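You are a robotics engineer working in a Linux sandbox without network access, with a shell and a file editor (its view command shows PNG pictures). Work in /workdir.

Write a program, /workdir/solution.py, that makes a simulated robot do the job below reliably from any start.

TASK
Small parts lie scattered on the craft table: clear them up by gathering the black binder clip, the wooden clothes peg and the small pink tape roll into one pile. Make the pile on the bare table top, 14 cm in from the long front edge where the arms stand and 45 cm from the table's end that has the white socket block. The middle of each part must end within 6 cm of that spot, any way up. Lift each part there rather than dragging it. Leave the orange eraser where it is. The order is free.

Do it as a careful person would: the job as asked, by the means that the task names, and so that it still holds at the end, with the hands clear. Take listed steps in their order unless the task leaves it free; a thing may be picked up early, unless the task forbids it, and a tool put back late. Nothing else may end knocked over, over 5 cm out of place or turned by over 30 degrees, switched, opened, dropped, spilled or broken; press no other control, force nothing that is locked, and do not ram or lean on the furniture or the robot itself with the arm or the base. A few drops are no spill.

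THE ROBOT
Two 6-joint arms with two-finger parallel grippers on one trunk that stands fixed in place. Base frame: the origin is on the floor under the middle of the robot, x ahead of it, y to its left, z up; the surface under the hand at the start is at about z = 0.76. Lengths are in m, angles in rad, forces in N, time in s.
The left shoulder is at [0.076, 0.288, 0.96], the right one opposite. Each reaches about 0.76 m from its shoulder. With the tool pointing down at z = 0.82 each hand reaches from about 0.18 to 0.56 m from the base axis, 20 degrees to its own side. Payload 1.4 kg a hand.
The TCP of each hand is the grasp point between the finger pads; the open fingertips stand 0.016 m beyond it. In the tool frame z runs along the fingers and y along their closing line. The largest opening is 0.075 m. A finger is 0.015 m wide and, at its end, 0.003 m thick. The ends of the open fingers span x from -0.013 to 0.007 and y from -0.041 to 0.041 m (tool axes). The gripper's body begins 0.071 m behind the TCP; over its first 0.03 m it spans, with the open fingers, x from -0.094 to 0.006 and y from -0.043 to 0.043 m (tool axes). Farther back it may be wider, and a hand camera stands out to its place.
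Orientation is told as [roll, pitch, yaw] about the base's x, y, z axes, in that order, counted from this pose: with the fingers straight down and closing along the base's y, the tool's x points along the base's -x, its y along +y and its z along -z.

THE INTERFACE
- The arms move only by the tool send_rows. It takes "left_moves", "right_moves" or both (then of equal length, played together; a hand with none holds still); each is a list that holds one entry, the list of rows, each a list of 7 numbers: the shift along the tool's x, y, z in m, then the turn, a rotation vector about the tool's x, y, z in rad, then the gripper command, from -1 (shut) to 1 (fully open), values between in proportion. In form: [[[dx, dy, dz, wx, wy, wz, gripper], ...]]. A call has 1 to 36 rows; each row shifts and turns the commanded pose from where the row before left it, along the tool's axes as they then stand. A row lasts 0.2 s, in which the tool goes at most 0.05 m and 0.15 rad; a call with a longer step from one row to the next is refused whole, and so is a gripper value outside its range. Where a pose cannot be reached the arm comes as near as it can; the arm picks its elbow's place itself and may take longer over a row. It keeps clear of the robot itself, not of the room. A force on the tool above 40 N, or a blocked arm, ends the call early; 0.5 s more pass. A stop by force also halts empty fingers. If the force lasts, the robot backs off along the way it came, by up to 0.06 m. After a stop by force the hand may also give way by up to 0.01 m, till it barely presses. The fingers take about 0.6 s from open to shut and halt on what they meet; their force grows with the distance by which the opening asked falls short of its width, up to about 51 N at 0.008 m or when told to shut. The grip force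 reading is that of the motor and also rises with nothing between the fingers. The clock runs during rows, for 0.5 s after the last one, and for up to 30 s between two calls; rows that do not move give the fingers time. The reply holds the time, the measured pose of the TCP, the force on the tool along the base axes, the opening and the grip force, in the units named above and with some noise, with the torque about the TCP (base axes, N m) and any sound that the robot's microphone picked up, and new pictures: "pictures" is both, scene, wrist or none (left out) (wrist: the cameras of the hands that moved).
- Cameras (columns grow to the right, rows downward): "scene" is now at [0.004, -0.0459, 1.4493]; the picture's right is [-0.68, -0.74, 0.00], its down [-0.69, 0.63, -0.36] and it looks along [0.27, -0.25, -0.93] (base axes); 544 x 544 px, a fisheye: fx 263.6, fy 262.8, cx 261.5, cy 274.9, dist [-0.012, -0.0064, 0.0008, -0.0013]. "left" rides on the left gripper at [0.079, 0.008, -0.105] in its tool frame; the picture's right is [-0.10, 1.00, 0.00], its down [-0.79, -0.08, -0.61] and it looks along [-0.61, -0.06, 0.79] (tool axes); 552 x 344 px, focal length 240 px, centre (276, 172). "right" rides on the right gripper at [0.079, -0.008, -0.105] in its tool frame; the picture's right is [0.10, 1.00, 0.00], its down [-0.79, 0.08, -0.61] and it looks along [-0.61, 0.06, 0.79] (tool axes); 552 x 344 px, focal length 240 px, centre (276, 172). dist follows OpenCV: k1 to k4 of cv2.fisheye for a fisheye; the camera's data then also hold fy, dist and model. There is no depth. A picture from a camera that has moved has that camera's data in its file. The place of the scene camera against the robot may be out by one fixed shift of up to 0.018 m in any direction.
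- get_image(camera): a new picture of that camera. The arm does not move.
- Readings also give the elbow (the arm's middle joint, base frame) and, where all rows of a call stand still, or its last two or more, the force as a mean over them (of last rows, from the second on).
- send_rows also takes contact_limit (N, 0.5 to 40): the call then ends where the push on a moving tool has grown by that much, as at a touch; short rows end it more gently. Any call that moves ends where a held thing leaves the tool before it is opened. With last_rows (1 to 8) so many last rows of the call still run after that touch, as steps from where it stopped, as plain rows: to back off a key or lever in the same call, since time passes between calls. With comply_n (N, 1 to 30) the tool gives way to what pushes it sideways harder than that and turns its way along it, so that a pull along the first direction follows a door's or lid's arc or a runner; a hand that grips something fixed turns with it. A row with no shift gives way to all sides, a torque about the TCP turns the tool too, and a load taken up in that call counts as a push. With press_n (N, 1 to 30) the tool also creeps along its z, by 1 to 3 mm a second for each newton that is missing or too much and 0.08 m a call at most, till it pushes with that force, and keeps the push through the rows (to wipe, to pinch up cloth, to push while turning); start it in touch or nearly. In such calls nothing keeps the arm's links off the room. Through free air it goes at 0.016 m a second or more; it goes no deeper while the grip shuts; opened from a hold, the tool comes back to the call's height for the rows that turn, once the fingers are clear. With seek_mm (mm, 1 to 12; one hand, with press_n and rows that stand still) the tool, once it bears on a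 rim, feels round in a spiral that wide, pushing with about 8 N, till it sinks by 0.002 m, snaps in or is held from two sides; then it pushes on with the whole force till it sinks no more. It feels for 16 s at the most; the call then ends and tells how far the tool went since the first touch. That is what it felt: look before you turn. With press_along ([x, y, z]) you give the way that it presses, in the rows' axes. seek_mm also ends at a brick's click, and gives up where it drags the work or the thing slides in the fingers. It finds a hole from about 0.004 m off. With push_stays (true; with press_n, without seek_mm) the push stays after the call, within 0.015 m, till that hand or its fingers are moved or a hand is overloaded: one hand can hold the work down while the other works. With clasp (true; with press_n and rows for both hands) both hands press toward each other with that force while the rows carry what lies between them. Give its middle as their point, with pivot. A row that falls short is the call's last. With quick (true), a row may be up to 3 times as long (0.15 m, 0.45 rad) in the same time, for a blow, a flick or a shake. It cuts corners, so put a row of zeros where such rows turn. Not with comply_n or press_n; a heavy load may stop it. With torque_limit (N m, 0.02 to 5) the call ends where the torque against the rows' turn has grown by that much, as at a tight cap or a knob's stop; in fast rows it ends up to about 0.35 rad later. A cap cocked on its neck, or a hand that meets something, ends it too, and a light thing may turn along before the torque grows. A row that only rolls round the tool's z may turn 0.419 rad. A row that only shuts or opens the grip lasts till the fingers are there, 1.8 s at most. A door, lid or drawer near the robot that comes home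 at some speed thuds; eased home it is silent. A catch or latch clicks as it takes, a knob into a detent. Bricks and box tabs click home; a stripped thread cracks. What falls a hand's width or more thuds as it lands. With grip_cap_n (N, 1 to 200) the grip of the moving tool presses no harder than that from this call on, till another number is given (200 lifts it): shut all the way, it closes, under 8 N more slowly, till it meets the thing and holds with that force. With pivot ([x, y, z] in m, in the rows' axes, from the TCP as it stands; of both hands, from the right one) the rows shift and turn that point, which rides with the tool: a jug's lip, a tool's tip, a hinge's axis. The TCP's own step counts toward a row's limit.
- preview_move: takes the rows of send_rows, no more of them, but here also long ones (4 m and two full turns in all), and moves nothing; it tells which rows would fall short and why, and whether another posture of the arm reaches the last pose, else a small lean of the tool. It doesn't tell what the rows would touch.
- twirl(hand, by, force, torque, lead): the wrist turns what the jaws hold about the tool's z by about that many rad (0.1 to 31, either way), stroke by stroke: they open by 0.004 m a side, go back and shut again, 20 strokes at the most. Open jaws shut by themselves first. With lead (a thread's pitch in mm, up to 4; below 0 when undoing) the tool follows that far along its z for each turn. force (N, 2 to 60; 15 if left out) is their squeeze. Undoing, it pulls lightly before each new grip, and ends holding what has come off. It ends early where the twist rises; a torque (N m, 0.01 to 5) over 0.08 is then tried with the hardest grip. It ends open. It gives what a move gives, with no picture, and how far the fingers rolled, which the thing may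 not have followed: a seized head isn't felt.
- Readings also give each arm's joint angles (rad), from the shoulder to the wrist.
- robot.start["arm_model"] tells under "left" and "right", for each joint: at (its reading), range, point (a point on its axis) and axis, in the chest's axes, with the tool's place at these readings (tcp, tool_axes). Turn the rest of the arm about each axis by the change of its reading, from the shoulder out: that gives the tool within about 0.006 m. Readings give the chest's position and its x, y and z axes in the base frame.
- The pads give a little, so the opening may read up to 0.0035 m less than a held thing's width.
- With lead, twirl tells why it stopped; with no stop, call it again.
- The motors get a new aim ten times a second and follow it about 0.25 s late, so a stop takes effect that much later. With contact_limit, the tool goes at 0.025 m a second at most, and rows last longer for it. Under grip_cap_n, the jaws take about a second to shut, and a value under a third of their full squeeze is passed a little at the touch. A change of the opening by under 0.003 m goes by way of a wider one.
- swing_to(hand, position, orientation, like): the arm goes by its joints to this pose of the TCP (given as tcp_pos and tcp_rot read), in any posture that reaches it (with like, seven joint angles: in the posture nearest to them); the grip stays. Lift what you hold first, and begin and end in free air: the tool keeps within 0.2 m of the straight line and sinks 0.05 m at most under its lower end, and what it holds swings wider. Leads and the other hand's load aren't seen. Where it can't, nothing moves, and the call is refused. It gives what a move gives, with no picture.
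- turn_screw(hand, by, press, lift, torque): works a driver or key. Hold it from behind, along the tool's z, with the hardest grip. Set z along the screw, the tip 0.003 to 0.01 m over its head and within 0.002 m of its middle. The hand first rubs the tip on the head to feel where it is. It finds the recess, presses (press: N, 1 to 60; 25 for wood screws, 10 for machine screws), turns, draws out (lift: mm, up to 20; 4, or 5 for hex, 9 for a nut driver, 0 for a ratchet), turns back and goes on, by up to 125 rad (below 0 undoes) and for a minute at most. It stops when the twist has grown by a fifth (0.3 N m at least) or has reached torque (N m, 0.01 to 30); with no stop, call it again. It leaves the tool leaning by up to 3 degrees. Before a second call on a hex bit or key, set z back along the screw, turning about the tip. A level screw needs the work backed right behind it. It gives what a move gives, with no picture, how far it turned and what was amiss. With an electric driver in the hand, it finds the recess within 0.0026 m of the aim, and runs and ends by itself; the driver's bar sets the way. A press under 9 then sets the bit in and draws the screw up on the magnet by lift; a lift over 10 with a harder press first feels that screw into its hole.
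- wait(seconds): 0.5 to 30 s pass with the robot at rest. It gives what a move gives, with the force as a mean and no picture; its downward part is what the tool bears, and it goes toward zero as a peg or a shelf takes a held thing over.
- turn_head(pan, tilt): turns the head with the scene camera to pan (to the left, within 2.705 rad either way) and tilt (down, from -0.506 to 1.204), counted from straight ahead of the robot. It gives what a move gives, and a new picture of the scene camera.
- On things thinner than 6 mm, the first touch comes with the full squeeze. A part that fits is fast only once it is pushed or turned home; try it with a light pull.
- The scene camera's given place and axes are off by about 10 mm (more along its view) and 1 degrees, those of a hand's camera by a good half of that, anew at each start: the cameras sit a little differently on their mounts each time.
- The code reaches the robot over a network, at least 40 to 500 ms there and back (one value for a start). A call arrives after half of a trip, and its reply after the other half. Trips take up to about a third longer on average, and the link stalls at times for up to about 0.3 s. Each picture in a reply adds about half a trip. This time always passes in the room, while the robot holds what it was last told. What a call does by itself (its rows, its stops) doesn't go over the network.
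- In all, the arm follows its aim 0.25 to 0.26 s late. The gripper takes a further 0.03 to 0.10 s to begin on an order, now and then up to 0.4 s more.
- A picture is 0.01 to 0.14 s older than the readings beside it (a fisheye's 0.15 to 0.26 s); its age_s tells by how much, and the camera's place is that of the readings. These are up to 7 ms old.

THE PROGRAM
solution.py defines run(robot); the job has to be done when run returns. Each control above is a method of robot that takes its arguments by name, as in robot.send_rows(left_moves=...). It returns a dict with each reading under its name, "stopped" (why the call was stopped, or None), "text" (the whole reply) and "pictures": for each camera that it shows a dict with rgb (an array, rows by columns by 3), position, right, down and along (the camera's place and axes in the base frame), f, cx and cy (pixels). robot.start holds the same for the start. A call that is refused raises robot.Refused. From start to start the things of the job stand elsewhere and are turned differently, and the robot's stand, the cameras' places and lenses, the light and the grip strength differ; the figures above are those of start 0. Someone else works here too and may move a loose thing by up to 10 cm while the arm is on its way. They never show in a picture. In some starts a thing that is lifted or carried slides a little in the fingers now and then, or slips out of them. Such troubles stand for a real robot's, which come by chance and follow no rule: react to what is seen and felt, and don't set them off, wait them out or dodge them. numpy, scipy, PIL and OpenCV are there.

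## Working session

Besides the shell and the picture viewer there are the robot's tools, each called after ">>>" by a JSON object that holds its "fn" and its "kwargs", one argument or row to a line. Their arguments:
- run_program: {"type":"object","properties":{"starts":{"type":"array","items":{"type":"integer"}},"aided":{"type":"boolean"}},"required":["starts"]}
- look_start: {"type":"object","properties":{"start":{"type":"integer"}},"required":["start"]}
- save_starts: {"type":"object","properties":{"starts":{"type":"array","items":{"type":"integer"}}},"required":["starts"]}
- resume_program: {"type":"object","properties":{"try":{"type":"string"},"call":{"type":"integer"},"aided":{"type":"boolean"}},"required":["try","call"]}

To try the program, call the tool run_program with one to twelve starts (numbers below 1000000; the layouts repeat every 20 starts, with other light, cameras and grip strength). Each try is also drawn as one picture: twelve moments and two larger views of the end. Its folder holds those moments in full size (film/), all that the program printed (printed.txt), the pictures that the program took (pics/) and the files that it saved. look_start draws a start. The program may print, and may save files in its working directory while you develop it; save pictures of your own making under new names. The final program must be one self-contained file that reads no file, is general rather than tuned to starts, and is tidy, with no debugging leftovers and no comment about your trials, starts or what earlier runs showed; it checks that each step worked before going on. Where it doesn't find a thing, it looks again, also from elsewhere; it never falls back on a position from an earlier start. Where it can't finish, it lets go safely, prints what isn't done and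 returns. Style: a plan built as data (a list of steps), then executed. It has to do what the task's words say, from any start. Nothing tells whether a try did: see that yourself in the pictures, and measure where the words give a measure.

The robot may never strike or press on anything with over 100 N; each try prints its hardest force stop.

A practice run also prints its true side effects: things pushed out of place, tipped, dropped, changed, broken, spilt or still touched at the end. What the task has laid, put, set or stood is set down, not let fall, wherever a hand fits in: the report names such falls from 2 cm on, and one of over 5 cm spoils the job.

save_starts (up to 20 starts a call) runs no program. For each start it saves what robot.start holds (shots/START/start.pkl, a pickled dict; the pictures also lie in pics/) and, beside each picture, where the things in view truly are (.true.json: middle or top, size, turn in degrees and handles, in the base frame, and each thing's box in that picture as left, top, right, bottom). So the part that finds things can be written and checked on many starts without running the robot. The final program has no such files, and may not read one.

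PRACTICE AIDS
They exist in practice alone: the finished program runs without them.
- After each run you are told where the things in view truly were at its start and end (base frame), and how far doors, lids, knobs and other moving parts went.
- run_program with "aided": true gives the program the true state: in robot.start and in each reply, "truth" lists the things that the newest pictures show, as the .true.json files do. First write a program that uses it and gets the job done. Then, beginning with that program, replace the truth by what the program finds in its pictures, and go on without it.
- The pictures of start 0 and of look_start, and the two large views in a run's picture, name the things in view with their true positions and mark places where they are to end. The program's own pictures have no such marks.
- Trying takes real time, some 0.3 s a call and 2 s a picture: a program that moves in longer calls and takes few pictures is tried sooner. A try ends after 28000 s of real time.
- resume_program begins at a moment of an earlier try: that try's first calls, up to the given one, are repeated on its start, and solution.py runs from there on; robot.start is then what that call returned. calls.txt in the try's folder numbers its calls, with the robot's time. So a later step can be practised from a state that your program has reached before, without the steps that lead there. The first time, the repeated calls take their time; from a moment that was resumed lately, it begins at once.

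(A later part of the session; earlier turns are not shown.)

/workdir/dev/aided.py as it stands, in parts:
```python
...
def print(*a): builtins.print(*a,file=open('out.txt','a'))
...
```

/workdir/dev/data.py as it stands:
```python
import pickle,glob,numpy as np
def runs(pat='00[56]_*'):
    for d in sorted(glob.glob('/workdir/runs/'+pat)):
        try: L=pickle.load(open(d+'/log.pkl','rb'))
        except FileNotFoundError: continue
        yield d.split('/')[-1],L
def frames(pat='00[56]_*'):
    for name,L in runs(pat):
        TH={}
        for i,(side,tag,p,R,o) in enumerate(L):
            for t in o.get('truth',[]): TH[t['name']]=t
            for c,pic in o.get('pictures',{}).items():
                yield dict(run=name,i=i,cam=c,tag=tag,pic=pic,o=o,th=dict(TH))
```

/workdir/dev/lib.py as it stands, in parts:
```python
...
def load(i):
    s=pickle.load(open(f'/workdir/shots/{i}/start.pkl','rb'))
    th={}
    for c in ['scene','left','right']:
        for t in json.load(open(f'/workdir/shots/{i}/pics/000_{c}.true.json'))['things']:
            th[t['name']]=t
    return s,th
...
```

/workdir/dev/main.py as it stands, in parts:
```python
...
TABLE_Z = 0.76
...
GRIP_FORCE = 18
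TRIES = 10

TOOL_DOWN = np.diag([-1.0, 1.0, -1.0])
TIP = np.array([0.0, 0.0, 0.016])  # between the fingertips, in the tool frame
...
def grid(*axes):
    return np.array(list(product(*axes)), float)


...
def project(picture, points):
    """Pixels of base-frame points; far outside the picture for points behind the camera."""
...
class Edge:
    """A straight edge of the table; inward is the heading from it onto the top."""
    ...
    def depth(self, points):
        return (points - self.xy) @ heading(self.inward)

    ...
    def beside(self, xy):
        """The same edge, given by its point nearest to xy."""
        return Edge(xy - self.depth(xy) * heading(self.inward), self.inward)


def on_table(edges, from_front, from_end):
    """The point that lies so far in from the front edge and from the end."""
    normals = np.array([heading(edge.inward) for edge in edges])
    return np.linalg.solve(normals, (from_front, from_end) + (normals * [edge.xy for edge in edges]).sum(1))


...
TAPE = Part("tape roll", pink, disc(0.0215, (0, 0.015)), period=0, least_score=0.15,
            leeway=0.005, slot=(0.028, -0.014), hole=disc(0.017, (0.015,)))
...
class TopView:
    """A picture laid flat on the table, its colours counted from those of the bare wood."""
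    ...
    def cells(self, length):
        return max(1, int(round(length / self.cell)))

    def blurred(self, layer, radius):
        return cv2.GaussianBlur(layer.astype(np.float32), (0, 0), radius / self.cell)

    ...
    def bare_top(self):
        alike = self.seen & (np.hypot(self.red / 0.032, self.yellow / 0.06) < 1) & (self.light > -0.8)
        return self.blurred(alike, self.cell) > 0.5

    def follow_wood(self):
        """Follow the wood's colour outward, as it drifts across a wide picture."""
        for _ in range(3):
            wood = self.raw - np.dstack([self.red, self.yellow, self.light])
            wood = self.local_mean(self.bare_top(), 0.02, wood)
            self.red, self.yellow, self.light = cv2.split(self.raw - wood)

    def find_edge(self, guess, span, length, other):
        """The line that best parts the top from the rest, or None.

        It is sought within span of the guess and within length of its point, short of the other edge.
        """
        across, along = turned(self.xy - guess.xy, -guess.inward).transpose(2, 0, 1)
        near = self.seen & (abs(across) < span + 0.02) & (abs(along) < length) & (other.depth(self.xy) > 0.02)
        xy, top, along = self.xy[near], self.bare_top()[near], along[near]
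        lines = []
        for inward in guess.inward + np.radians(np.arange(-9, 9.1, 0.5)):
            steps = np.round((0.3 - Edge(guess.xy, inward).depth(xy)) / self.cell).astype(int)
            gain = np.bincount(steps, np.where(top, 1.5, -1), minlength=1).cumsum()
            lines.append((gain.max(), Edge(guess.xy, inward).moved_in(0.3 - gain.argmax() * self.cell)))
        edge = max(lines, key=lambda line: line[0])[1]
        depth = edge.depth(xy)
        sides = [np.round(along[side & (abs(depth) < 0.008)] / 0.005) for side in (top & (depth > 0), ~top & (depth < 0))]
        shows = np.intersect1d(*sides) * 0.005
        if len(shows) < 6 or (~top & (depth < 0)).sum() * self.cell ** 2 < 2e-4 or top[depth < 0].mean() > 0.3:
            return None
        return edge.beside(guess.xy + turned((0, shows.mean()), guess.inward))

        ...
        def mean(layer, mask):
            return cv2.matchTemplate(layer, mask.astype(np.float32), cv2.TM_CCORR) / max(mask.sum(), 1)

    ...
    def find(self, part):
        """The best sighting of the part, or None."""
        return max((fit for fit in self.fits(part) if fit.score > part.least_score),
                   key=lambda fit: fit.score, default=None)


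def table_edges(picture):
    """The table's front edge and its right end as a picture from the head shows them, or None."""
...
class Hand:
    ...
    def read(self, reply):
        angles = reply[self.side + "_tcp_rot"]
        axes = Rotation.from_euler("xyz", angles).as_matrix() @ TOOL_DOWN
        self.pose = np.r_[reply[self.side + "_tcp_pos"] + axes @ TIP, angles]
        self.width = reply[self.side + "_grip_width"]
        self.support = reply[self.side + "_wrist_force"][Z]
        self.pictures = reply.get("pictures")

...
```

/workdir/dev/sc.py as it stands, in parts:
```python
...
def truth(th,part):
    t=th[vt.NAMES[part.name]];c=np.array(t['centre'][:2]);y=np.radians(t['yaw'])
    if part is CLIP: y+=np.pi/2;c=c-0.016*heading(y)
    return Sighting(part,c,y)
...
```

View /workdir/runs/009_start39/film.png

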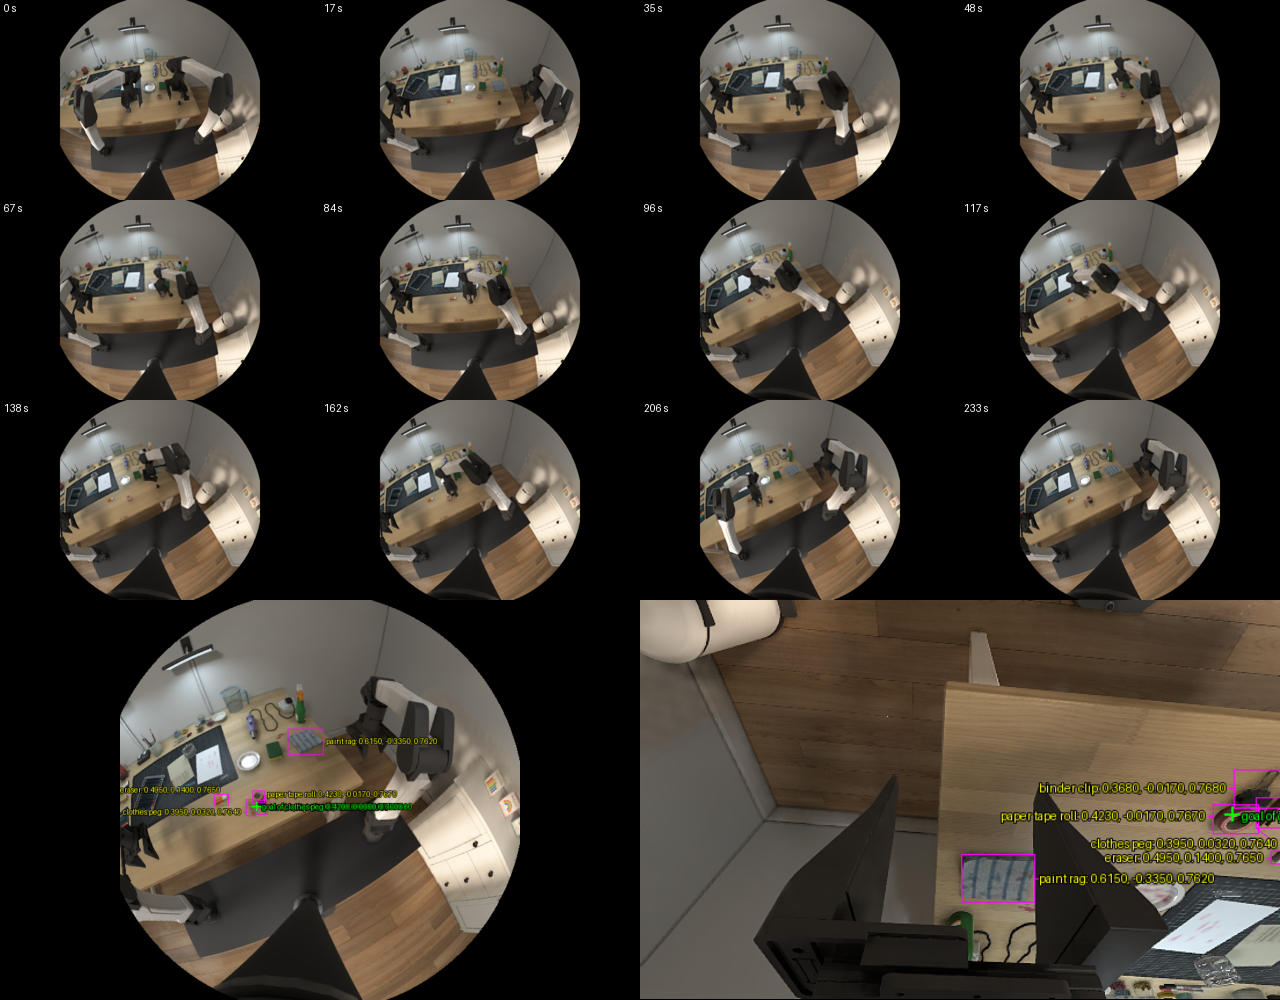

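```bash
cd /workdir && for s in 39 21 36; do echo == $s; awk '/> correct_spot/,/< correct_spot/' runs/009_start$s/out.txt; grep -B14 '> correct_spot' runs/009_start$s/out.txt | grep -E "find |look_at"; done; grep -c "" runs/009_start39/out.txt; for s in 27 31 33 34 35 37 38 40 41; do echo == $s; awk '/> correct_spot/,/< correct_spot/' runs/009_start$s/out.txt | grep -v -E "view|hover"; done
```

```text
== 39
  81.9 > correct_spot tape roll
  87.7     hover [ 0.27 -0.42] 0.2 -> True ('right', array([ 0.27 , -0.418,  0.958]), array([-0.,  0.,  0.]))
  87.7     view 11
  87.7     find_edge <edge [0.33 0.  ] 0.0> 0.13 0.35 <edge [ 0.  -0.3] 90.0> -> <edge [0.267 0.089] 9.0> 
  87.7     find_edge <edge [ 0.451 -0.431] 99.0> 0.15 0.1 <edge [0.267 0.089] 9.0> -> <edge [ 0.476 -0.505] 90.0> 
  87.7     view 12
  87.7     find tape roll <tape roll [ 0.492 -0.002] 0 s0.33> true <tape roll [ 0.451 -0.01 ] -51 s0.00> err [41.  8.]
  89.8     view 13
  89.8     find_edge <edge [0.33 0.  ] 0.0> 0.13 0.35 <edge [ 0.  -0.3] 90.0> -> <edge [0.265 0.117] 9.0> 
  89.8     find_edge <edge [ 0.453 -0.431] 99.0> 0.15 0.1 <edge [0.265 0.117] 9.0> -> <edge [ 0.46  -0.461] 90.0> 
  89.8     view 14
  89.8     find tape roll <tape roll [ 0.493 -0.014] 0 s0.34> true <tape roll [ 0.451 -0.01 ] -51 s0.00> err [42. -4.]
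  89.8 < correct_spot tape roll -> True ('spot', array([ 0.394, -0.004]), 'goal', array([0.42, 0.  ]))
  71.5     find clothes peg None true <clothes peg [0.286 0.091] 87 s0.00> err None
  71.5 < look_at_pile -> .. [0. 0.]
  80.8 > look_at_pile
  81.9     find tape roll <tape roll [ 0.448 -0.011] 0 s0.76> true <tape roll [ 0.451 -0.01 ] -51 s0.00> err [-3. -1.]
  81.9     find binder clip None true <binder clip [ 0.412 -0.282] 260 s0.00> err None
  81.9     find clothes peg None true <clothes peg [0.286 0.091] 87 s0.00> err None
  81.9 < look_at_pile -> .. [0. 0.]
== 21
 105.3 > correct_spot tape roll
 111.8     hover [0.27 0.42] 0.2 -> True ('left', array([0.27 , 0.417, 0.958]), array([-0.,  0.,  0.]))
 111.8     view 14
 111.8     find_edge <edge [0.33 0.  ] 0.0> 0.13 0.35 <edge [ 0.  -0.3] 90.0> -> <edge [0.371 0.036] 1.0> 
 111.8     find_edge <edge [ 0.48  -0.447] 91.0> 0.15 0.1 <edge [0.371 0.036] 1.0> -> <edge [ 0.49  -0.479] 90.0> 
 111.8     view 15
 111.8     find tape roll <tape roll [ 0.567 -0.031] 0 s0.36> true <tape roll [ 0.566 -0.012] -86 s0.00> err [  1. -19.]
 111.8 < correct_spot tape roll -> True ('spot', array([ 0.511, -0.01 ]), 'goal', array([0.52, 0.  ]))
  93.6     find binder clip None true <binder clip [ 0.525 -0.258] -47 s0.00> err None
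  93.6     find clothes peg <clothes peg [0.449 0.092] 54 s0.33> true <clothes peg [0.455 0.105] 54 s0.00> err [ -6. -13.]
  93.6 < look_at_pile -> .. [0. 0.]
 104.2 > look_at_pile
 105.3     find tape roll <tape roll [ 0.559 -0.015] 0 s0.57> true <tape roll [ 0.566 -0.012] -86 s0.00> err [-7. -3.]
 105.3     find binder clip None true <binder clip [ 0.525 -0.258] -47 s0.00> err None
 105.3     find clothes peg None true <clothes peg [0.455 0.105] 54 s0.00> err None
 105.3 < look_at_pile -> .. [0. 0.]
== 36
  76.8 > correct_spot tape roll
  82.3     hover [ 0.27 -0.42] 0.2 -> True ('right', array([ 0.269, -0.421,  0.956]), array([-0.,  1., -0.]))
  82.3     view 10
  82.3     find_edge <edge [0.33 0.  ] 0.0> 0.13 0.35 <edge [ 0.  -0.3] 90.0> -> <edge [0.319 0.035] 1.0> 
  82.3     find_edge <edge [ 0.428 -0.448] 91.0> 0.15 0.1 <edge [0.319 0.035] 1.0> -> <edge [ 0.438 -0.51 ] 90.0> 
  82.3     view 11
  82.3     find tape roll <tape roll [ 0.501 -0.056] 0 s0.37> true <tape roll [ 0.499 -0.057] -19 s0.00> err [2. 1.]
  82.3 < correct_spot tape roll -> True ('spot', array([ 0.461, -0.06 ]), 'goal', array([ 0.47, -0.05]))
  66.5     find clothes peg None true <clothes peg [0.455 0.191] 70 s0.00> err None
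  66.5 < look_at_pile -> .. [0. 0.]
  75.8 > look_at_pile
  76.8     find tape roll <tape roll [ 0.497 -0.062] 0 s0.73> true <tape roll [ 0.499 -0.057] -19 s0.00> err [-2. -5.]
  76.8     find binder clip None true <binder clip [ 0.389 -0.329] -36 s0.00> err None
  76.8     find clothes peg None true <clothes peg [0.455 0.191] 70 s0.00> err None
  76.8 < look_at_pile -> .. [0. 0.]
213
== 27
  93.3 > correct_spot tape roll
 100.6     find_edge <edge [0.33 0.  ] 0.0> 0.13 0.35 <edge [ 0.  -0.3] 90.0> -> <edge [0.376 0.035] 0.0> 
 100.6     find_edge <edge [ 0.476 -0.45 ] 90.0> 0.15 0.1 <edge [0.376 0.035] 0.0> -> <edge [ 0.487 -0.388] 89.5> 
 100.6     find tape roll <tape roll [0.55  0.048] 0 s0.31> true <tape roll [0.556 0.05 ] -28 s0.00> err [-6. -2.]
 100.6 < correct_spot tape roll -> True ('spot', array([0.521, 0.056]), 'goal', array([0.52, 0.05]))
== 31
  94.4 > correct_spot tape roll
 100.3     find_edge <edge [0.33 0.  ] 0.0> 0.13 0.35 <edge [ 0.  -0.3] 90.0> -> <edge [0.276 0.047] 0.5> 
 100.3     find_edge <edge [ 0.38 -0.45] 90.5> 0.15 0.1 <edge [0.276 0.047] 0.5> -> <edge [ 0.39  -0.446] 90.0> 
 100.3     find tape roll <tape roll [ 0.45  -0.047] 0 s0.32> true <tape roll [ 0.452 -0.046] 7 s0.00> err [-2. -1.]
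 100.3 < correct_spot tape roll -> True ('spot', array([0.419, 0.012]), 'goal', array([0.42, 0.  ]))
== 33
  91.9 > correct_spot tape roll
  98.8     find_edge <edge [0.33 0.  ] 0.0> 0.13 0.35 <edge [ 0.  -0.3] 90.0> -> <edge [0.334 0.035] 0.0> 
  98.8     find_edge <edge [ 0.434 -0.45 ] 90.0> 0.15 0.1 <edge [0.334 0.035] 0.0> -> <edge [ 0.444 -0.46 ] 89.5> 
  98.8     find tape roll <tape roll [ 0.512 -0.042] 0 s0.33> true <tape roll [ 0.506 -0.029] 132 s0.00> err [  6. -13.]
  98.8 < correct_spot tape roll -> True ('spot', array([0.468, 0.007]), 'goal', array([0.47, 0.  ]))
== 34
  73.7 > correct_spot tape roll
  79.2     find_edge <edge [0.33 0.  ] 0.0> 0.13 0.35 <edge [ 0.  -0.3] 90.0> -> <edge [0.278 0.044] 0.5> 
  79.2     find_edge <edge [ 0.382 -0.45 ] 90.5> 0.15 0.1 <edge [0.278 0.044] 0.5> -> <edge [ 0.392 -0.506] 90.0> 
  79.2     find tape roll <tape roll [ 0.454 -0.061] 0 s0.32> true <tape roll [ 0.452 -0.057] -160 s0.00> err [ 2. -4.]
  79.2 < correct_spot tape roll -> True ('spot', array([ 0.417, -0.054]), 'goal', array([ 0.42, -0.05]))
== 35
  79.6 > correct_spot tape roll
  85.8     find_edge <edge [0.33 0.  ] 0.0> 0.13 0.35 <edge [ 0.  -0.3] 90.0> -> <edge [0.32  0.035] 0.0> 
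  85.8     find_edge <edge [ 0.42 -0.45] 90.0> 0.15 0.1 <edge [0.32  0.035] 0.0> -> <edge [ 0.43 -0.44] 89.5> 
  85.8     find tape roll <tape roll [ 0.5   -0.012] 0 s0.32> true <tape roll [ 0.512 -0.015] -84 s0.00> err [-12.   3.]
  85.8 < correct_spot tape roll -> True ('spot', array([0.471, 0.007]), 'goal', array([0.47, 0.  ]))
== 37
  79.9 > correct_spot tape roll
  85.2     find_edge <edge [0.33 0.  ] 0.0> 0.13 0.35 <edge [ 0.  -0.3] 90.0> -> <edge [0.291 0.034] 1.5> 
  85.2     find_edge <edge [ 0.404 -0.448] 91.5> 0.15 0.1 <edge [0.291 0.034] 1.5> -> <edge [ 0.414 -0.438] 89.5> 
  85.2     find tape roll <tape roll [ 0.468 -0.026] 0 s0.35> true <tape roll [ 0.454 -0.034] -118 s0.00> err [14.  8.]
  85.2 < correct_spot tape roll -> True ('spot', array([0.42, 0.01]), 'goal', array([0.42, 0.  ]))
== 38
  74.7 > correct_spot tape roll
  79.8     find_edge <edge [0.33 0.  ] 0.0> 0.13 0.35 <edge [ 0.  -0.3] 90.0> -> <edge [0.286 0.037] -0.5> 
  79.8     find_edge <edge [ 0.382 -0.45 ] 89.5> 0.15 0.1 <edge [0.286 0.037] -0.5> -> <edge [ 0.391 -0.523] 89.0> 
  79.8     find tape roll <tape roll [ 0.463 -0.091] 0 s0.36> true <tape roll [ 0.452 -0.071] 170 s0.00> err [ 11. -20.]
  79.8 < correct_spot tape roll -> True ('spot', array([ 0.416, -0.05 ]), 'goal', array([ 0.42, -0.05]))
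== 40
  85.7 > correct_spot tape roll
  90.9     find_edge <edge [0.33 0.  ] 0.0> 0.13 0.35 <edge [ 0.  -0.3] 90.0> -> <edge [0.292 0.004] 0.5> 
  90.9     find_edge <edge [ 0.396 -0.449] 90.5> 0.15 0.1 <edge [0.292 0.004] 0.5> -> <edge [ 0.406 -0.47 ] 89.0> 
  90.9     find tape roll <tape roll [ 0.468 -0.051] 0 s0.34> true <tape roll [ 0.452 -0.07 ] -132 s0.00> err [16. 19.]
  90.9 < correct_spot tape roll -> True ('spot', array([ 0.418, -0.039]), 'goal', array([ 0.42, -0.05]))
== 41
  90.8 > correct_spot tape roll
  96.6     find_edge <edge [0.33 0.  ] 0.0> 0.13 0.35 <edge [ 0.  -0.3] 90.0> -> <edge [0.398 0.036] 0.5> 
  96.6     find_edge <edge [ 0.502 -0.448] 90.5> 0.15 0.1 <edge [0.398 0.036] 0.5> -> <edge [ 0.508 -0.431] 89.5> 
  96.6     find tape roll <tape roll [ 0.594 -0.006] 0 s0.33> true <tape roll [ 0.572 -0.022] -136 s0.00> err [22. 16.]
  96.6 < correct_spot tape roll -> True ('spot', array([0.51 , 0.006]), 'goal', array([0.52, 0.  ]))
```

```bash
cd /workdir/dev && grep -n -A4 -m1 "view 0" ../runs/009_start39/out.txt; grep -n "find_edge" ../runs/009_start39/out.txt | head; cat > t11.py <<'E'
import pickle,sys
from main import *
import vt
A=[]
for arg in sys.argv[1:]:
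    run,ids=arg.split(':');V=pickle.load(open('/workdir/runs/%s/log2.pkl'%run,'rb'))[1]
    for i in ids.split(','):
        r=V[int(i)];pic=r['pic']
        on_top=[Edge(np.array([0.40, 0.0]), 0.0), Edge(np.array([0.0, -0.3]), np.pi / 2)]
        v=TopView(pic,(0.45,-0.15),(0.32,0.55),0.002,TABLE_Z,on_top);v.follow_wood()
        px=np.clip(project(pic,np.dstack([v.xy,np.full(v.seen.shape,TABLE_Z)])),-9,9999).astype(np.float32)
        im=cv2.remap(pic['rgb'],px,None,cv2.INTER_LINEAR);b=im.copy();b[v.bare_top()]=(0,200,0)
        e=table_edges(pic)
        for E in e or []:
            m=abs(E.depth(v.xy))<0.001;im[m]=(255,0,0);b[m]=(255,0,0)
        A+= [np.ascontiguousarray(im[::-1,::-1]),np.ascontiguousarray(b[::-1,::-1])]
vt.grid(A,2)
E
python t11.py 009_start39:0,11,13
```

```text
11:  27.9     view 0
12-  27.9     find_edge <edge [0.33 0.  ] 0.0> 0.13 0.35 <edge [ 0.  -0.3] 90.0> -> <edge [0.311 0.059] -0.5> 
13-  27.9     find_edge <edge [ 0.406 -0.451] 89.5> 0.15 0.1 <edge [0.311 0.059] -0.5> -> <edge [ 0.407 -0.445] 89.0> 
14-  27.9 > measure_spot
15-  30.8     hover [ 0.426 -0.445] 0.05 -> True ('right', array([ 0.423, -0.447,  0.812]), array([-0., -0., -0.]))
12:  27.9     find_edge <edge [0.33 0.  ] 0.0> 0.13 0.35 <edge [ 0.  -0.3] 90.0> -> <edge [0.311 0.059] -0.5> 
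13:  27.9     find_edge <edge [ 0.406 -0.451] 89.5> 0.15 0.1 <edge [0.311 0.059] -0.5> -> <edge [ 0.407 -0.445] 89.0> 
17:  31.9     find_edge <edge [ 0.423 -0.445] 89.5> 0.08 0.08 <edge [0.311 0.059] -0.5> -> <edge [ 0.426 -0.448] 91.0> 
20:  36.5     find_edge <edge [ 0.31  -0.044] -0.5> 0.08 0.08 <edge [ 0.423 -0.448] 89.5> -> <edge [ 0.282 -0.044] 1.0> 
23:  38.9     find_edge <edge [ 0.282 -0.046] -0.5> 0.08 0.08 <edge [ 0.423 -0.448] 89.5> -> <edge [ 0.281 -0.046] 1.0> 
30:  42.4     find_edge <edge [ 0.281 -0.037] -0.5> 0.06 0.45 <edge [ 0.423 -0.448] 89.5> -> <edge [ 0.307 -0.05 ] 0.0> 
31:  42.4     find_edge <edge [ 0.427 -0.448] 89.5> 0.06 0.45 <edge [ 0.281 -0.047] -0.5> -> <edge [ 0.487 -0.443] 90.5> 
53:  71.5     find_edge <edge [ 0.281 -0.058] -0.5> 0.06 0.13 <edge [ 0.423 -0.448] 89.5> -> None 
63:  81.9     find_edge <edge [ 0.281 -0.012] -0.5> 0.06 0.13 <edge [ 0.423 -0.448] 89.5> -> None 
73:  87.7     find_edge <edge [0.33 0.  ] 0.0> 0.13 0.35 <edge [ 0.  -0.3] 90.0> -> <edge [0.267 0.089] 9.0> 
```

View /workdir/pics/a.png

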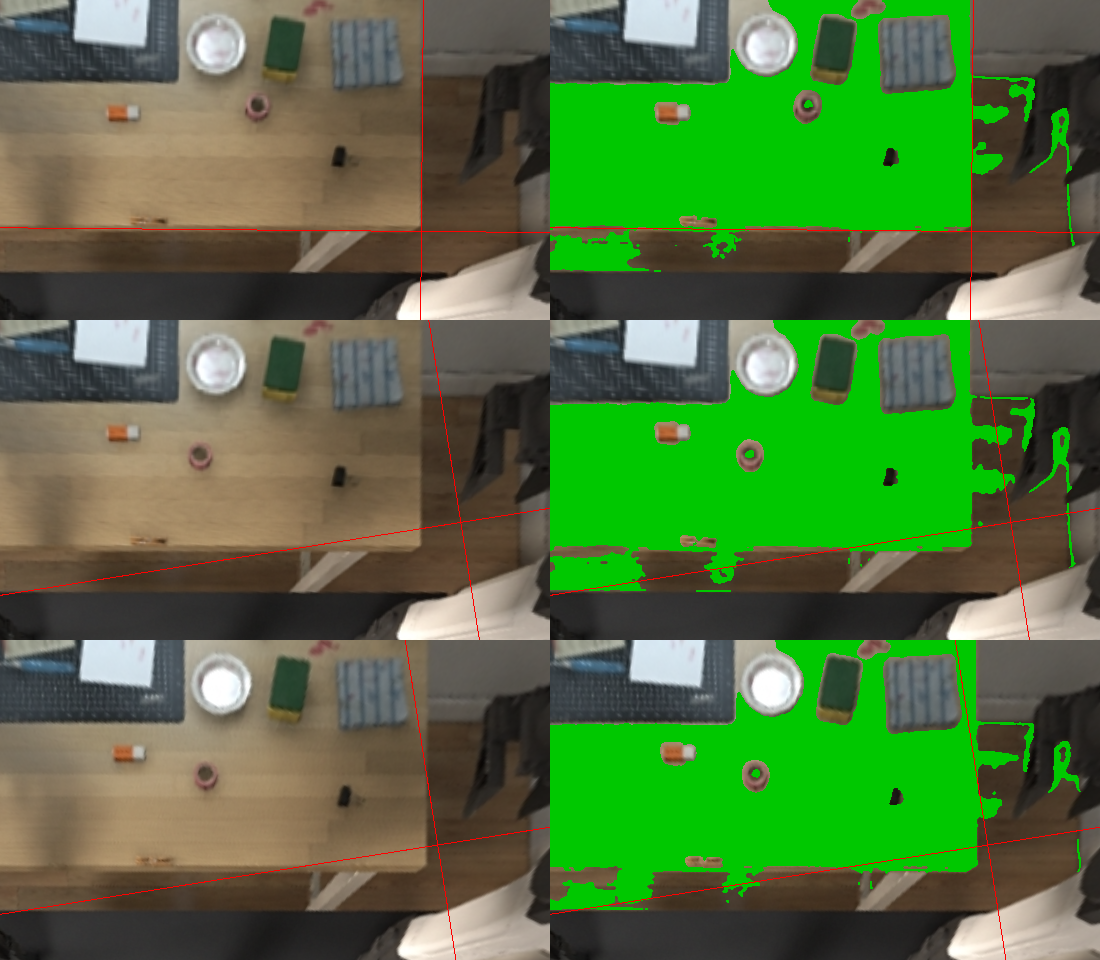

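```bash
cd /workdir/dev && cat t8.py; cat sc.py; cat data.py | head -60; cat vt.py | head -40; ls ../shots | wc -l; ls ../shots | tr '\n' ' '
```

```text
from t5 import *
def one(n):
    f=FF[n];j=J(f);kind=f['tag'].split()[0]
    if kind=='scene':
        wr=[Edge(np.array([0.40, 0.0]), 0.0), Edge(np.array([0.0, -0.3]), np.pi / 2)]
        v=TopView(f['pic'],(0.45,-0.15),(0.32,0.55),0.002,TABLE_Z,wr)
        v.follow_wood();fr=v.find_edge(Edge(np.array([0.33, 0.0]), 0.0), 0.13, 0.35, wr[1])
        en=fr and v.find_edge(Edge(fr.beside((0.4,-0.45)).moved_in(0.1).xy,fr.inward+np.pi/2),0.15,0.1,fr)
        E=[fr,en];vis=[1,1]
        if en:
            j.edges=[fr,Edge(en.xy,fr.inward+np.pi/2)];v2=j.view(f['pic'],j.on_table(0.15,0.41),(0.23,0.45),0.002)
            s=v2.find(TAPE);T=truth(f,TAPE);print(f['run'],'scene spot err',(turned(s.xy-j.spot,-fr.inward)-(T.xy-f['goal']))*1000);j=J(f)
    else:
        c=f['tip'][:2];v=TopView(f['pic'],c,0.12,0.001,TABLE_Z,[e.moved_in(0.03) for e in j.edges])
        E=[v.find_edge(e.beside(c),0.06,.12,o) for e,o in zip(j.edges,j.edges[::-1])]
        vis=[(v.seen&(e.depth(v.xy)<-0.025)).sum()>300 for e in j.edges]
    v.table=v.seen;im=draw(v,f['pic'],[],240)[::-1,::-1].copy();k=240/v.seen.shape[0]
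    for e in E:
        if e: p=v.shown(np.array([[*(e.xy+t*heading(e.inward+np.pi/2)),0] for t in(-1,1)]))*k;cv2.line(im,*[tuple(q.round().astype(int)) for q in p],(0,0,255),1)
    im=im[::-1,::-1][:,-240:].copy();cv2.putText(im,f['run'][9:]+' '+kind,(3,12),0,0.45,(255,0,0),1)
    return [dict(run=f['run'],kind=kind,i=i,vis=vis[i],d=e and g.depth(e.xy)*1000,a=e and np.degrees(e.inward-g.inward)) for i,(e,g) in enumerate(zip(E,j.edges))],im
N=[n for n,f in enumerate(FF) if f['tag'].split()[0] in('scene','corner','edge','hover','low','touch') and (f['tag']!='scene' or f['i']==3)]
R=Pool(2).map(one,N)
for k in('scene','corner','edge','hover','low','touch'):
    for i in(0,1):
        o=[x for r in R for x in r[0] if x['kind']==k and x['i']==i]
        print(k,i,'missed',sum(x['vis'] and x['d'] is None for x in o),'d',np.sort([x['d'] for x in o if x['d'] is not None]).round().astype(int).tolist(),'a',np.sort([abs(x['a']) for x in o if x['d'] is not None])[-3:])
A=[im for o,im in R if any(x['vis'] and x['d'] is None or x['d'] is not None and (abs(x['d'])>(35 if x['kind']=='scene' else 12) or abs(x['a'])>7) for x in o)]
print(len(A));vt.grid(A[:30],6)
import sys,glob,pickle
from main import *
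import vt
from multiprocessing import Pool
cv2.setNumThreads(1)
np.set_printoptions(precision=0,suppress=True,linewidth=200)
def truth(th,part):
    t=th[vt.NAMES[part.name]];c=np.array(t['centre'][:2]);y=np.radians(t['yaw'])
    if part is CLIP: y+=np.pi/2;c=c-0.016*heading(y)
    return Sighting(part,c,y)
def scenes():
    F=[(f['run'],f['pic'],f['th']) for f in vt.frames() if f['tag']=='scene' and f['i']==3]
    for d in sorted(glob.glob('/workdir/runs/008*')):
        V=pickle.load(open(d+'/log2.pkl','rb'))[1];F.append((d[14:],V[0]['pic'],V[0]['th']))
    return F
def one(a):
    run,pic,th=a;g=np.array(th['front table edge']['top'][:2])+(0.005,-0.4);c=g-(0.14,0.45)
    wr=[Edge(np.array([0.40, 0.0]), 0.0), Edge(np.array([0.0, -0.3]), np.pi / 2)]
    v=TopView(pic,(0.45,-0.15),(0.32,0.55),0.002,TABLE_Z,wr);v.follow_wood()
    fr=v.find_edge(Edge(np.array([0.33, 0.0]), 0.0), 0.13, 0.35, wr[1])
    en=v.find_edge(Edge(fr.beside((0.33,-0.45)).moved_in(0.1).xy,fr.inward+np.pi/2),0.15,0.1,fr)
    v.set_table([fr.moved_in(.004),en.moved_in(.004)]);v.follow_wood();o=[]
    for p in PARTS:
        s=max(v.fits(p),key=lambda s:s.score,default=None);T=truth(th,p)
        o.append((np.array([fr.depth(s.xy),Edge(en.xy,fr.inward+np.pi/2).depth(s.xy)])-(T.xy-c))*1000 if s else np.full(2,np.nan))
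        o.append(((T.xy-c)*100).round())
    return run,o,np.degrees([fr.inward,en.inward-np.pi/2])
if __name__=='__main__':
    R=Pool(2).map(one,scenes())
    for run,o,a in R: print('%-12s'%run,'clip',o[2],'at',o[3],'tape',o[0],'at',o[1],'peg',o[4],'at',o[5],a.round(1).tolist())
    A=np.array([np.r_[o[2],o[0],o[4]] for _,o,_ in R]);np.set_printoptions(precision=1);print(np.nanmean(A,0),np.nanstd(A,0))
import pickle,glob,numpy as np
def runs(pat='00[56]_*'):
    for d in sorted(glob.glob('/workdir/runs/'+pat)):
        try: L=pickle.load(open(d+'/log.pkl','rb'))
        except FileNotFoundError: continue
        yield d.split('/')[-1],L
def frames(pat='00[56]_*'):
    for name,L in runs(pat):
        TH={}
        for i,(side,tag,p,R,o) in enumerate(L):
            for t in o.get('truth',[]): TH[t['name']]=t
            for c,pic in o.get('pictures',{}).items():
                yield dict(run=name,i=i,cam=c,tag=tag,pic=pic,o=o,th=dict(TH))
import sys; sys.path.insert(0,'/workdir/dev')
from vision import *
from data import frames
import pickle
np.set_printoptions(precision=1,suppress=True,linewidth=200)
NAMES={'tape roll':'paper tape roll','binder clip':'binder clip','clothes peg':'clothes peg'}
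def tool(f):
    o=f['o'];s=f['cam']
    return np.array(o[s+'_tcp_pos']),Rotation.from_euler('xyz',o[s+'_tcp_rot']).as_matrix()@TOOL_DOWN
def prep(pat='00[56]_*'):
    FF=list(frames(pat))
    for run in sorted({f['run'] for f in FF}):
        for cam in('right','left'):
            F=[f for f in FF if f['run']==run and f['cam']==cam and f['o'][cam+'_grip_width']>0.073 and f['tag'] in('start','park','survey')]
            T=fingertip_pixels([f['pic'] for f in F]);p,R=tool(F[0]);pic=F[0]['pic']
            tips=p+np.array([[0.002,-0.039,0.016],[0.002,0.039,0.016]])@R.T
            s=least_squares(lambda x:(project(pic,tips-R@x)-T).ravel(),np.zeros(3),x_scale=0.01)
            if np.abs(s.fun).max()>1.2 or np.abs(s.x).max()>0.02: print('bad',run,cam,s.fun,s.x*1000)
            for f in FF:
                if f['run']==run and f['cam']==cam:
                    p,R=tool(f);pic=f['pic']=dict(f['pic'],position=f['pic']['position']+R@s.x)
                    m=np.zeros(pic['rgb'].shape[:2],np.uint8);w=f['o'][cam+'_grip_width']
                    for c in(finger_corners(w,1),finger_corners(w,-1),box((-0.06,0.008),(-0.068,0.068),(-0.071,-0.085))):
                        fill_hull(m,project(pic,p+c@R.T))
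                    pic['clear']=~grown(m,2);f['tip']=p+R@TIP
    for f in FF:
        e=np.array(f['th']['front table edge']['top'][:2]);f['goal']=e+[0.005,-0.4];f['corner']=f['goal']-[0.14,0.45]
    return FF
def grid(A,n,out='/workdir/pics/a.png'):
    A=list(A)
    while len(A)%n: A.append(A[0]*0)
    cv2.imwrite(out,np.vstack([np.hstack(A[i:i+n]) for i in range(0,len(A),n)])[...,::-1])
if __name__=='__main__':
    FF=prep();A=[]
    for f in FF:
        if f['tag'] in('hover clothes peg','hover paper tape roll','carry binder clip','shut clothes peg') and f['run'] in('005_start1','006_start11','005_start9'):
            im=f['pic']['rgb'].copy();cs,_=cv2.findContours((~f['pic']['clear']).astype(np.uint8),cv2.RETR_LIST,1);cv2.drawContours(im,cs,-1,(0,255,0),1);A.append(im)
    grid(A[:9],3)
20
0 1 10 11 12 13 14 15 16 17 18 19 2 3 4 5 6 7 8 9 
```

```bash
cd /workdir/dev && cat > heads.py <<'E'
import glob,pickle,os
from main import *
import vt
def heads():
    F=[(f['run'],f['pic'],f['th']) for f in vt.frames() if f['tag']=='scene' and f['i']==3]
    for d in sorted(glob.glob('/workdir/runs/0*')):
        if not os.path.exists(d+'/log2.pkl'): continue
        V=pickle.load(open(d+'/log2.pkl','rb'))[1]
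        F+=[('%s:%d'%(d[14:],i),r['pic'],r['th']) for i,r in enumerate(V) if r['reach']==(0.32,0.55)]
    return F
def flat(v,pic):
    px=np.clip(project(pic,np.dstack([v.xy,np.full(v.seen.shape,v.level)])),-9,9999).astype(np.float32)
    return cv2.remap(pic['rgb'],px,None,cv2.INTER_LINEAR)
if __name__=='__main__':
    F=heads();pickle.dump(F,open('heads.pkl','wb'));print(len(F))
    on_top=[Edge(np.array([0.40, 0.0]), 0.0), Edge(np.array([0.0, -0.3]), np.pi / 2)]
    R=[]
    for name,pic,th in F:
        v=TopView(pic,(0.45,-0.15),(0.32,0.55),0.002,TABLE_Z,on_top);v.follow_wood();top=v.bare_top()
        x=th['front table edge']['top'][0]-0.135
        e=table_edges(pic);leak=top[(e[0].beside((x,0)).xy[0]-0.02>v.xy[...,0])].mean()
        R.append((leak,name,v,pic,top))
    R.sort(key=lambda r:-r[0]);print([(round(r[0],2),r[1]) for r in R[:20]])
    A=[]
    for leak,name,v,pic,top in R[:40:8]:
        im=flat(v,pic);b=im.copy();b[top]=(0,200,0);L=v.raw[...,2]
        g=np.hypot(*np.gradient(cv2.GaussianBlur(L,(0,0),1)));g=np.dstack([np.clip(g*3000,0,255).astype(np.uint8)]*3)
        A+=[np.ascontiguousarray(x[::-1,::-1][110:]) for x in(im,b,g)]
    vt.grid(A,3)
E
python heads.py
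```

```text
55
[(np.float64(0.06), '009_start39:0'), (np.float64(0.05), '008_start28:0'), (np.float64(0.05), '009_start39:11'), (np.float64(0.04), '009_start39:13'), (np.float64(0.02), '009_start37:0'), (np.float64(0.02), '009_start37:12'), (np.float64(0.01), '008_start24:0'), (np.float64(0.0), '009_start34:9'), (np.float64(0.0), '006_start8'), (np.float64(0.0), '008_start29:0'), (np.float64(0.0), '008_start25:0'), (np.float64(0.0), '009_start38:0'), (np.float64(0.0), '009_start27:10'), (np.float64(0.0), '008_start27:0'), (np.float64(0.0), '009_start38:11'), (np.float64(0.0), '005_start3'), (np.float64(0.0), '008_start32:0'), (np.float64(0.0), '006_start10'), (np.float64(0.0), '007_start22:0'), (np.float64(0.0), '006_start6')]
```

View /workdir/pics/a.png

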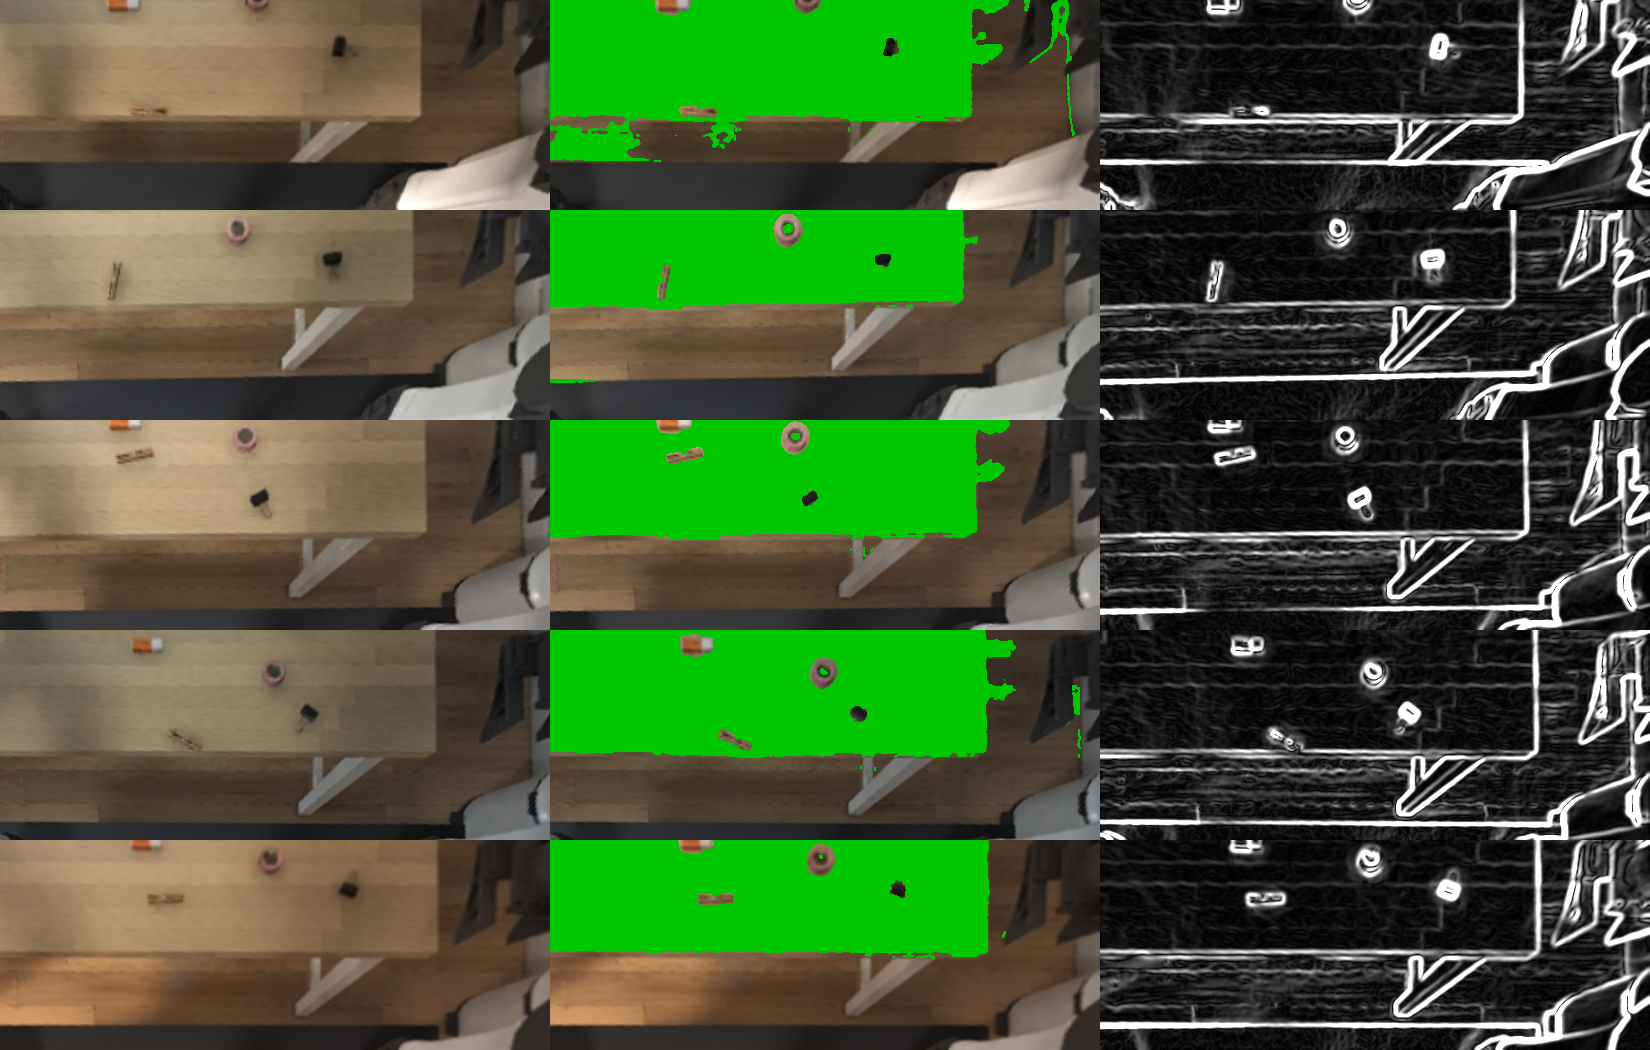

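```bash
cd /workdir/dev && python - <<'E'
s=open('main.py').read()
def rep(a,b):
    global s
    assert s.count(a)==1,(a,s.count(a)); s=s.replace(a,b)
rep('''        """The line that best parts the top from the rest, or None.
''','''        """The line that best parts the top from the rest along a step in brightness, or None.
''')
rep('''        xy, top, along = self.xy[near], self.bare_top()[near], along[near]
''','''        slope = np.hypot(*np.gradient(self.blurred(self.raw[..., 2], 0.002), self.cell))
        xy, along, top, sharp = self.xy[near], along[near], self.bare_top()[near], np.tanh(slope[near] / SL)
''')
rep('''            gain = np.bincount(steps, np.where(top, 1.5, -1), minlength=1).cumsum()
''','''            gain = np.bincount(steps, np.where(top, 1.5, -1), minlength=1).cumsum()
            gain += self.cells(LAM) * np.bincount(steps, sharp, minlength=1) * (LAM > 0)
''')
s=s.replace("TRIES = 10\n","TRIES = 10\nSL, LAM = 40, 0.04\n")
open('main.py','w').write(s)
E
cat > t12.py <<'E'
import pickle,main
from main import *
from sc import truth
from multiprocessing import Pool
cv2.setNumThreads(1)
np.set_printoptions(precision=1,suppress=True,linewidth=200)
F=pickle.load(open('heads.pkl','rb'))
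def one(a):
    name,pic,th=a;g=np.array(th['front table edge']['top'][:2])+(0.005,-0.4);o=[];s=None
    for main.SL,main.LAM in CFG:
        e=table_edges(pic)
        if not e: o.append([np.nan]*5);continue
        sp=on_table(e,0.14,0.45)
        s=s or TopView(pic,sp,0.25,0.002,TABLE_Z,e).find(TAPE)
        T=truth(th,TAPE)
        o.append([*(((sp-s.xy)-(g-T.xy))*1000 if s else (np.nan,np.nan)),np.degrees(e[0].inward),*((sp-g)*1000)])
    return o
CFG=[(40,0),(40,0.02),(40,0.04),(40,0.08),(80,0.08),(20,0.04)]
R=np.array(Pool(2).map(one,F))
for k,c in enumerate(CFG): print(c,'nan',np.isnan(R[:,k,0]).sum(),'mean',np.nanmean(R[:,k],0),'sd',np.nanstd(R[:,k],0),'max',np.nanmax(abs(R[:,k]),0))
for f,r in zip(F,R): print('%-16s'%f[0],r[0,:3],r[2,:3],r[4,:3])
E
time python t12.py
```

```text
(40, 0) nan 0 mean [-6.1 -0.   0.6  1.9 -0.9] sd [ 7.3 11.   1.8 13.7 18. ] max [35.  64.   9.  32.2 56.2]
(40, 0.02) nan 0 mean [-4.5  0.9  0.2  3.5  0. ] sd [ 5.3  6.5  0.7 14.3 16.2] max [17.  16.4  1.5 34.2 31. ]
(40, 0.04) nan 0 mean [-4.5  0.8  0.2  3.6 -0.1] sd [ 5.3  6.4  0.7 13.6 16.2] max [17.  16.4  1.5 31.6 31.1]
(40, 0.08) nan 0 mean [-5.   0.6  0.2  3.  -0.3] sd [ 5.8  6.2  0.7 13.9 16.1] max [17.8 16.4  1.5 31.6 30.8]
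(80, 0.08) nan 0 mean [-5.3  0.6  0.2  2.8 -0.3] sd [ 5.7  6.3  0.7 14.2 16.1] max [17.8 16.5  1.5 31.6 30.8]
(20, 0.04) nan 0 mean [-4.3  1.1  0.1  3.8  0.2] sd [ 5.1  6.7  0.7 13.9 16.3] max [15.8 18.4  1.5 31.6 31.9]
005_start1       [-13.  -11.    0.5] [ -9.  -11.    0.5] [ -9.  -11.    0.5]
005_start2       [-4. -2. -1.] [-4. -2. -1.] [-4. -2. -1.]
005_start3       [-7. -1.  0.] [-5. -1.  0.] [-5. -1.  0.]
005_start9       [1. 9. 0.] [1. 9. 0.] [1. 7. 0.]
006_start10      [-15.  -2.   1.] [-9.  -1.9  1. ] [-9.  -1.9  1. ]
006_start11      [-1.  7.  0.] [-1.   7.1  0. ] [-1.   7.2  0. ]
006_start12      [-5.  1.  0.] [-1.   1.1  0. ] [-1.   1.1  0. ]
006_start14      [-4.   0.   0.5] [-4.   0.   0.5] [-14.5  -2.7   0. ]
006_start18      [ 6. 19.  0.] [ 5.7 16.4 -0.5] [-4.3 16.5 -0.5]
006_start19      [-15.   -2.    1.5] [-17.   -2.1   1.5] [-17.   -2.2   1.5]
006_start20      [-11.    1.   -0.5] [-13.    1.   -0.5] [-15.    1.   -0.5]
006_start4       [ 3.  7. -1.] [ 3.  7. -1.] [ 3.  7. -1.]
006_start5       [-11.    2.   -1.5] [-5.   0.1 -1.5] [-5.   0.1 -1.5]
006_start6       [-5.  -1.  -0.5] [-3.   1.  -0.5] [-3.  -1.2 -0.5]
006_start7       [-5.  -1.  -0.5] [-3.  -1.  -0.5] [-3.  -0.9 -0.5]
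006_start8       [-7. -2.  1.] [-5. -2.  1.] [-5. -2.  1.]
007_start21:0    [ -9. -11.   1.] [ -9. -11.   1.] [ -9.  -10.9   1. ]
007_start22:0    [-8.  4.  1.] [-2.   4.1  1. ] [-2.   4.1  1. ]
008_start21:0    [-11. -13.   1.] [-11.  -12.8   1. ] [-11.  -12.8   1. ]
008_start22:0    [-8.  4.  1.] [-2.   4.1  1. ] [-2.   4.1  1. ]
008_start23:0    [-5.   5.  -0.5] [3.2 6.  0. ] [3.2 6.  0. ]
008_start24:0    [-1.  3.  1.] [-1.   3.2  1. ] [-1.   3.2  1. ]
008_start25:0    [-7. -2.  0.] [-5. -2.  0.] [-5. -2.  0.]
008_start26:0    [-9. -5.  1.] [-5.  -4.9  1. ] [-5.  -4.9  1. ]
008_start27:0    [ 5. 11.  0.] [ 3.5  9.5 -0.5] [ 3.5  9.5 -0.5]
008_start28:0    [-3.  2.  0.] [-1.  2.  0.] [-1.  2.  0.]
008_start29:0    [ 5.  9. -1.] [ 3.   7.2 -1. ] [ 3.   7.1 -1. ]
008_start30:0    [-11.   2.  -1.] [-5.1  1.2 -0.5] [-5.1  1.2 -0.5]
008_start31:0    [-1.   5.   0.5] [-1.   3.2  0.5] [-1.   3.2  0.5]
008_start32:0    [-9. -7.  0.] [-7.  -5.8  0.5] [-5.  -5.8  0.5]
009_start21:0    [-11. -13.   1.] [-11. -13.   1.] [-11.  -12.8   1. ]
009_start21:14   [ -8. -10.   1.] [ -8.  -11.8   1. ] [ -8.  -11.8   1. ]
009_start27:0    [ 3. 11.  0.] [ 3.5  9.6 -0.5] [ 3.5  9.6 -0.5]
009_start27:10   [ 2. 14.  0.] [ 0.5 12.4 -0.5] [ 0.5 12.4 -0.5]
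009_start31:0    [-1.   5.   0.5] [-1.   3.2  0.5] [-1.   3.2  0.5]
009_start31:12   [-2.   6.   0.5] [-2.   4.2  0.5] [-2.   4.2  0.5]
009_start33:0    [-2.  1.  0.] [-2.  1.  0.] [-2.  1.  0.]
009_start33:10   [-2.  3.  0.] [-2.  1.  0.] [-2.  1.  0.]
009_start34:0    [-6.  -2.   0.5] [-4.  -2.   0.5] [-14.   -2.2   0.5]
009_start34:9    [-4.  -1.   0.5] [-4.  -1.   0.5] [-14.   -1.2   0.5]
009_start35:0    [1. 5. 0.] [1. 5. 0.] [1. 5. 0.]
009_start35:11   [2. 7. 0.] [2. 7. 0.] [2. 5. 0.]
009_start36:0    [-16.   -6.    0.5] [-9.5 -6.6  1. ] [-9.5 -6.6  1. ]
009_start36:10   [-11. -11.   1.] [ -5.  -10.6   1. ] [ -5.  -10.6   1. ]
009_start37:0    [-5.   4.   1.5] [-4.9  1.2  1. ] [-4.9  1.3  1. ]
009_start37:12   [-2.   4.   1.5] [-1.9  2.   1.5] [-1.9  1.4  1. ]
009_start38:0    [-10.   -3.   -0.5] [-10.   -3.   -0.5] [-10.   -3.1  -0.5]
009_start38:11   [-6.  -3.  -0.5] [-6.  -3.  -0.5] [-6.  -3.  -0.5]
009_start39:0    [-13.   -2.   -0.5] [-17.  -1.   0.] [-17.  -1.   0.]
009_start39:11   [-29. -64.   9.] [-15.1  -1.8   0. ] [-15.1  -1.8   0. ]
009_start39:13   [-35.  -6.   9.] [-15.8  -1.9   0. ] [-17.8  -1.9   0. ]
009_start40:0    [-3.   9.   0.5] [-7.3  9.4 -0.5] [-9.2  8.3  0. ]
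009_start40:13   [-4.  12.   0.5] [-8.3 12.4 -0.5] [-10.2  11.3   0. ]
009_start41:0    [-5.   3.   0.5] [-4.8  3.2  0. ] [-4.8  3.2  0. ]
009_start41:14   [-4.   4.   0.5] [-3.8  4.2  0. ] [-3.8  4.2  0. ]
real	0m31.105s
user	0m56.221s
sys	0m4.477s
```

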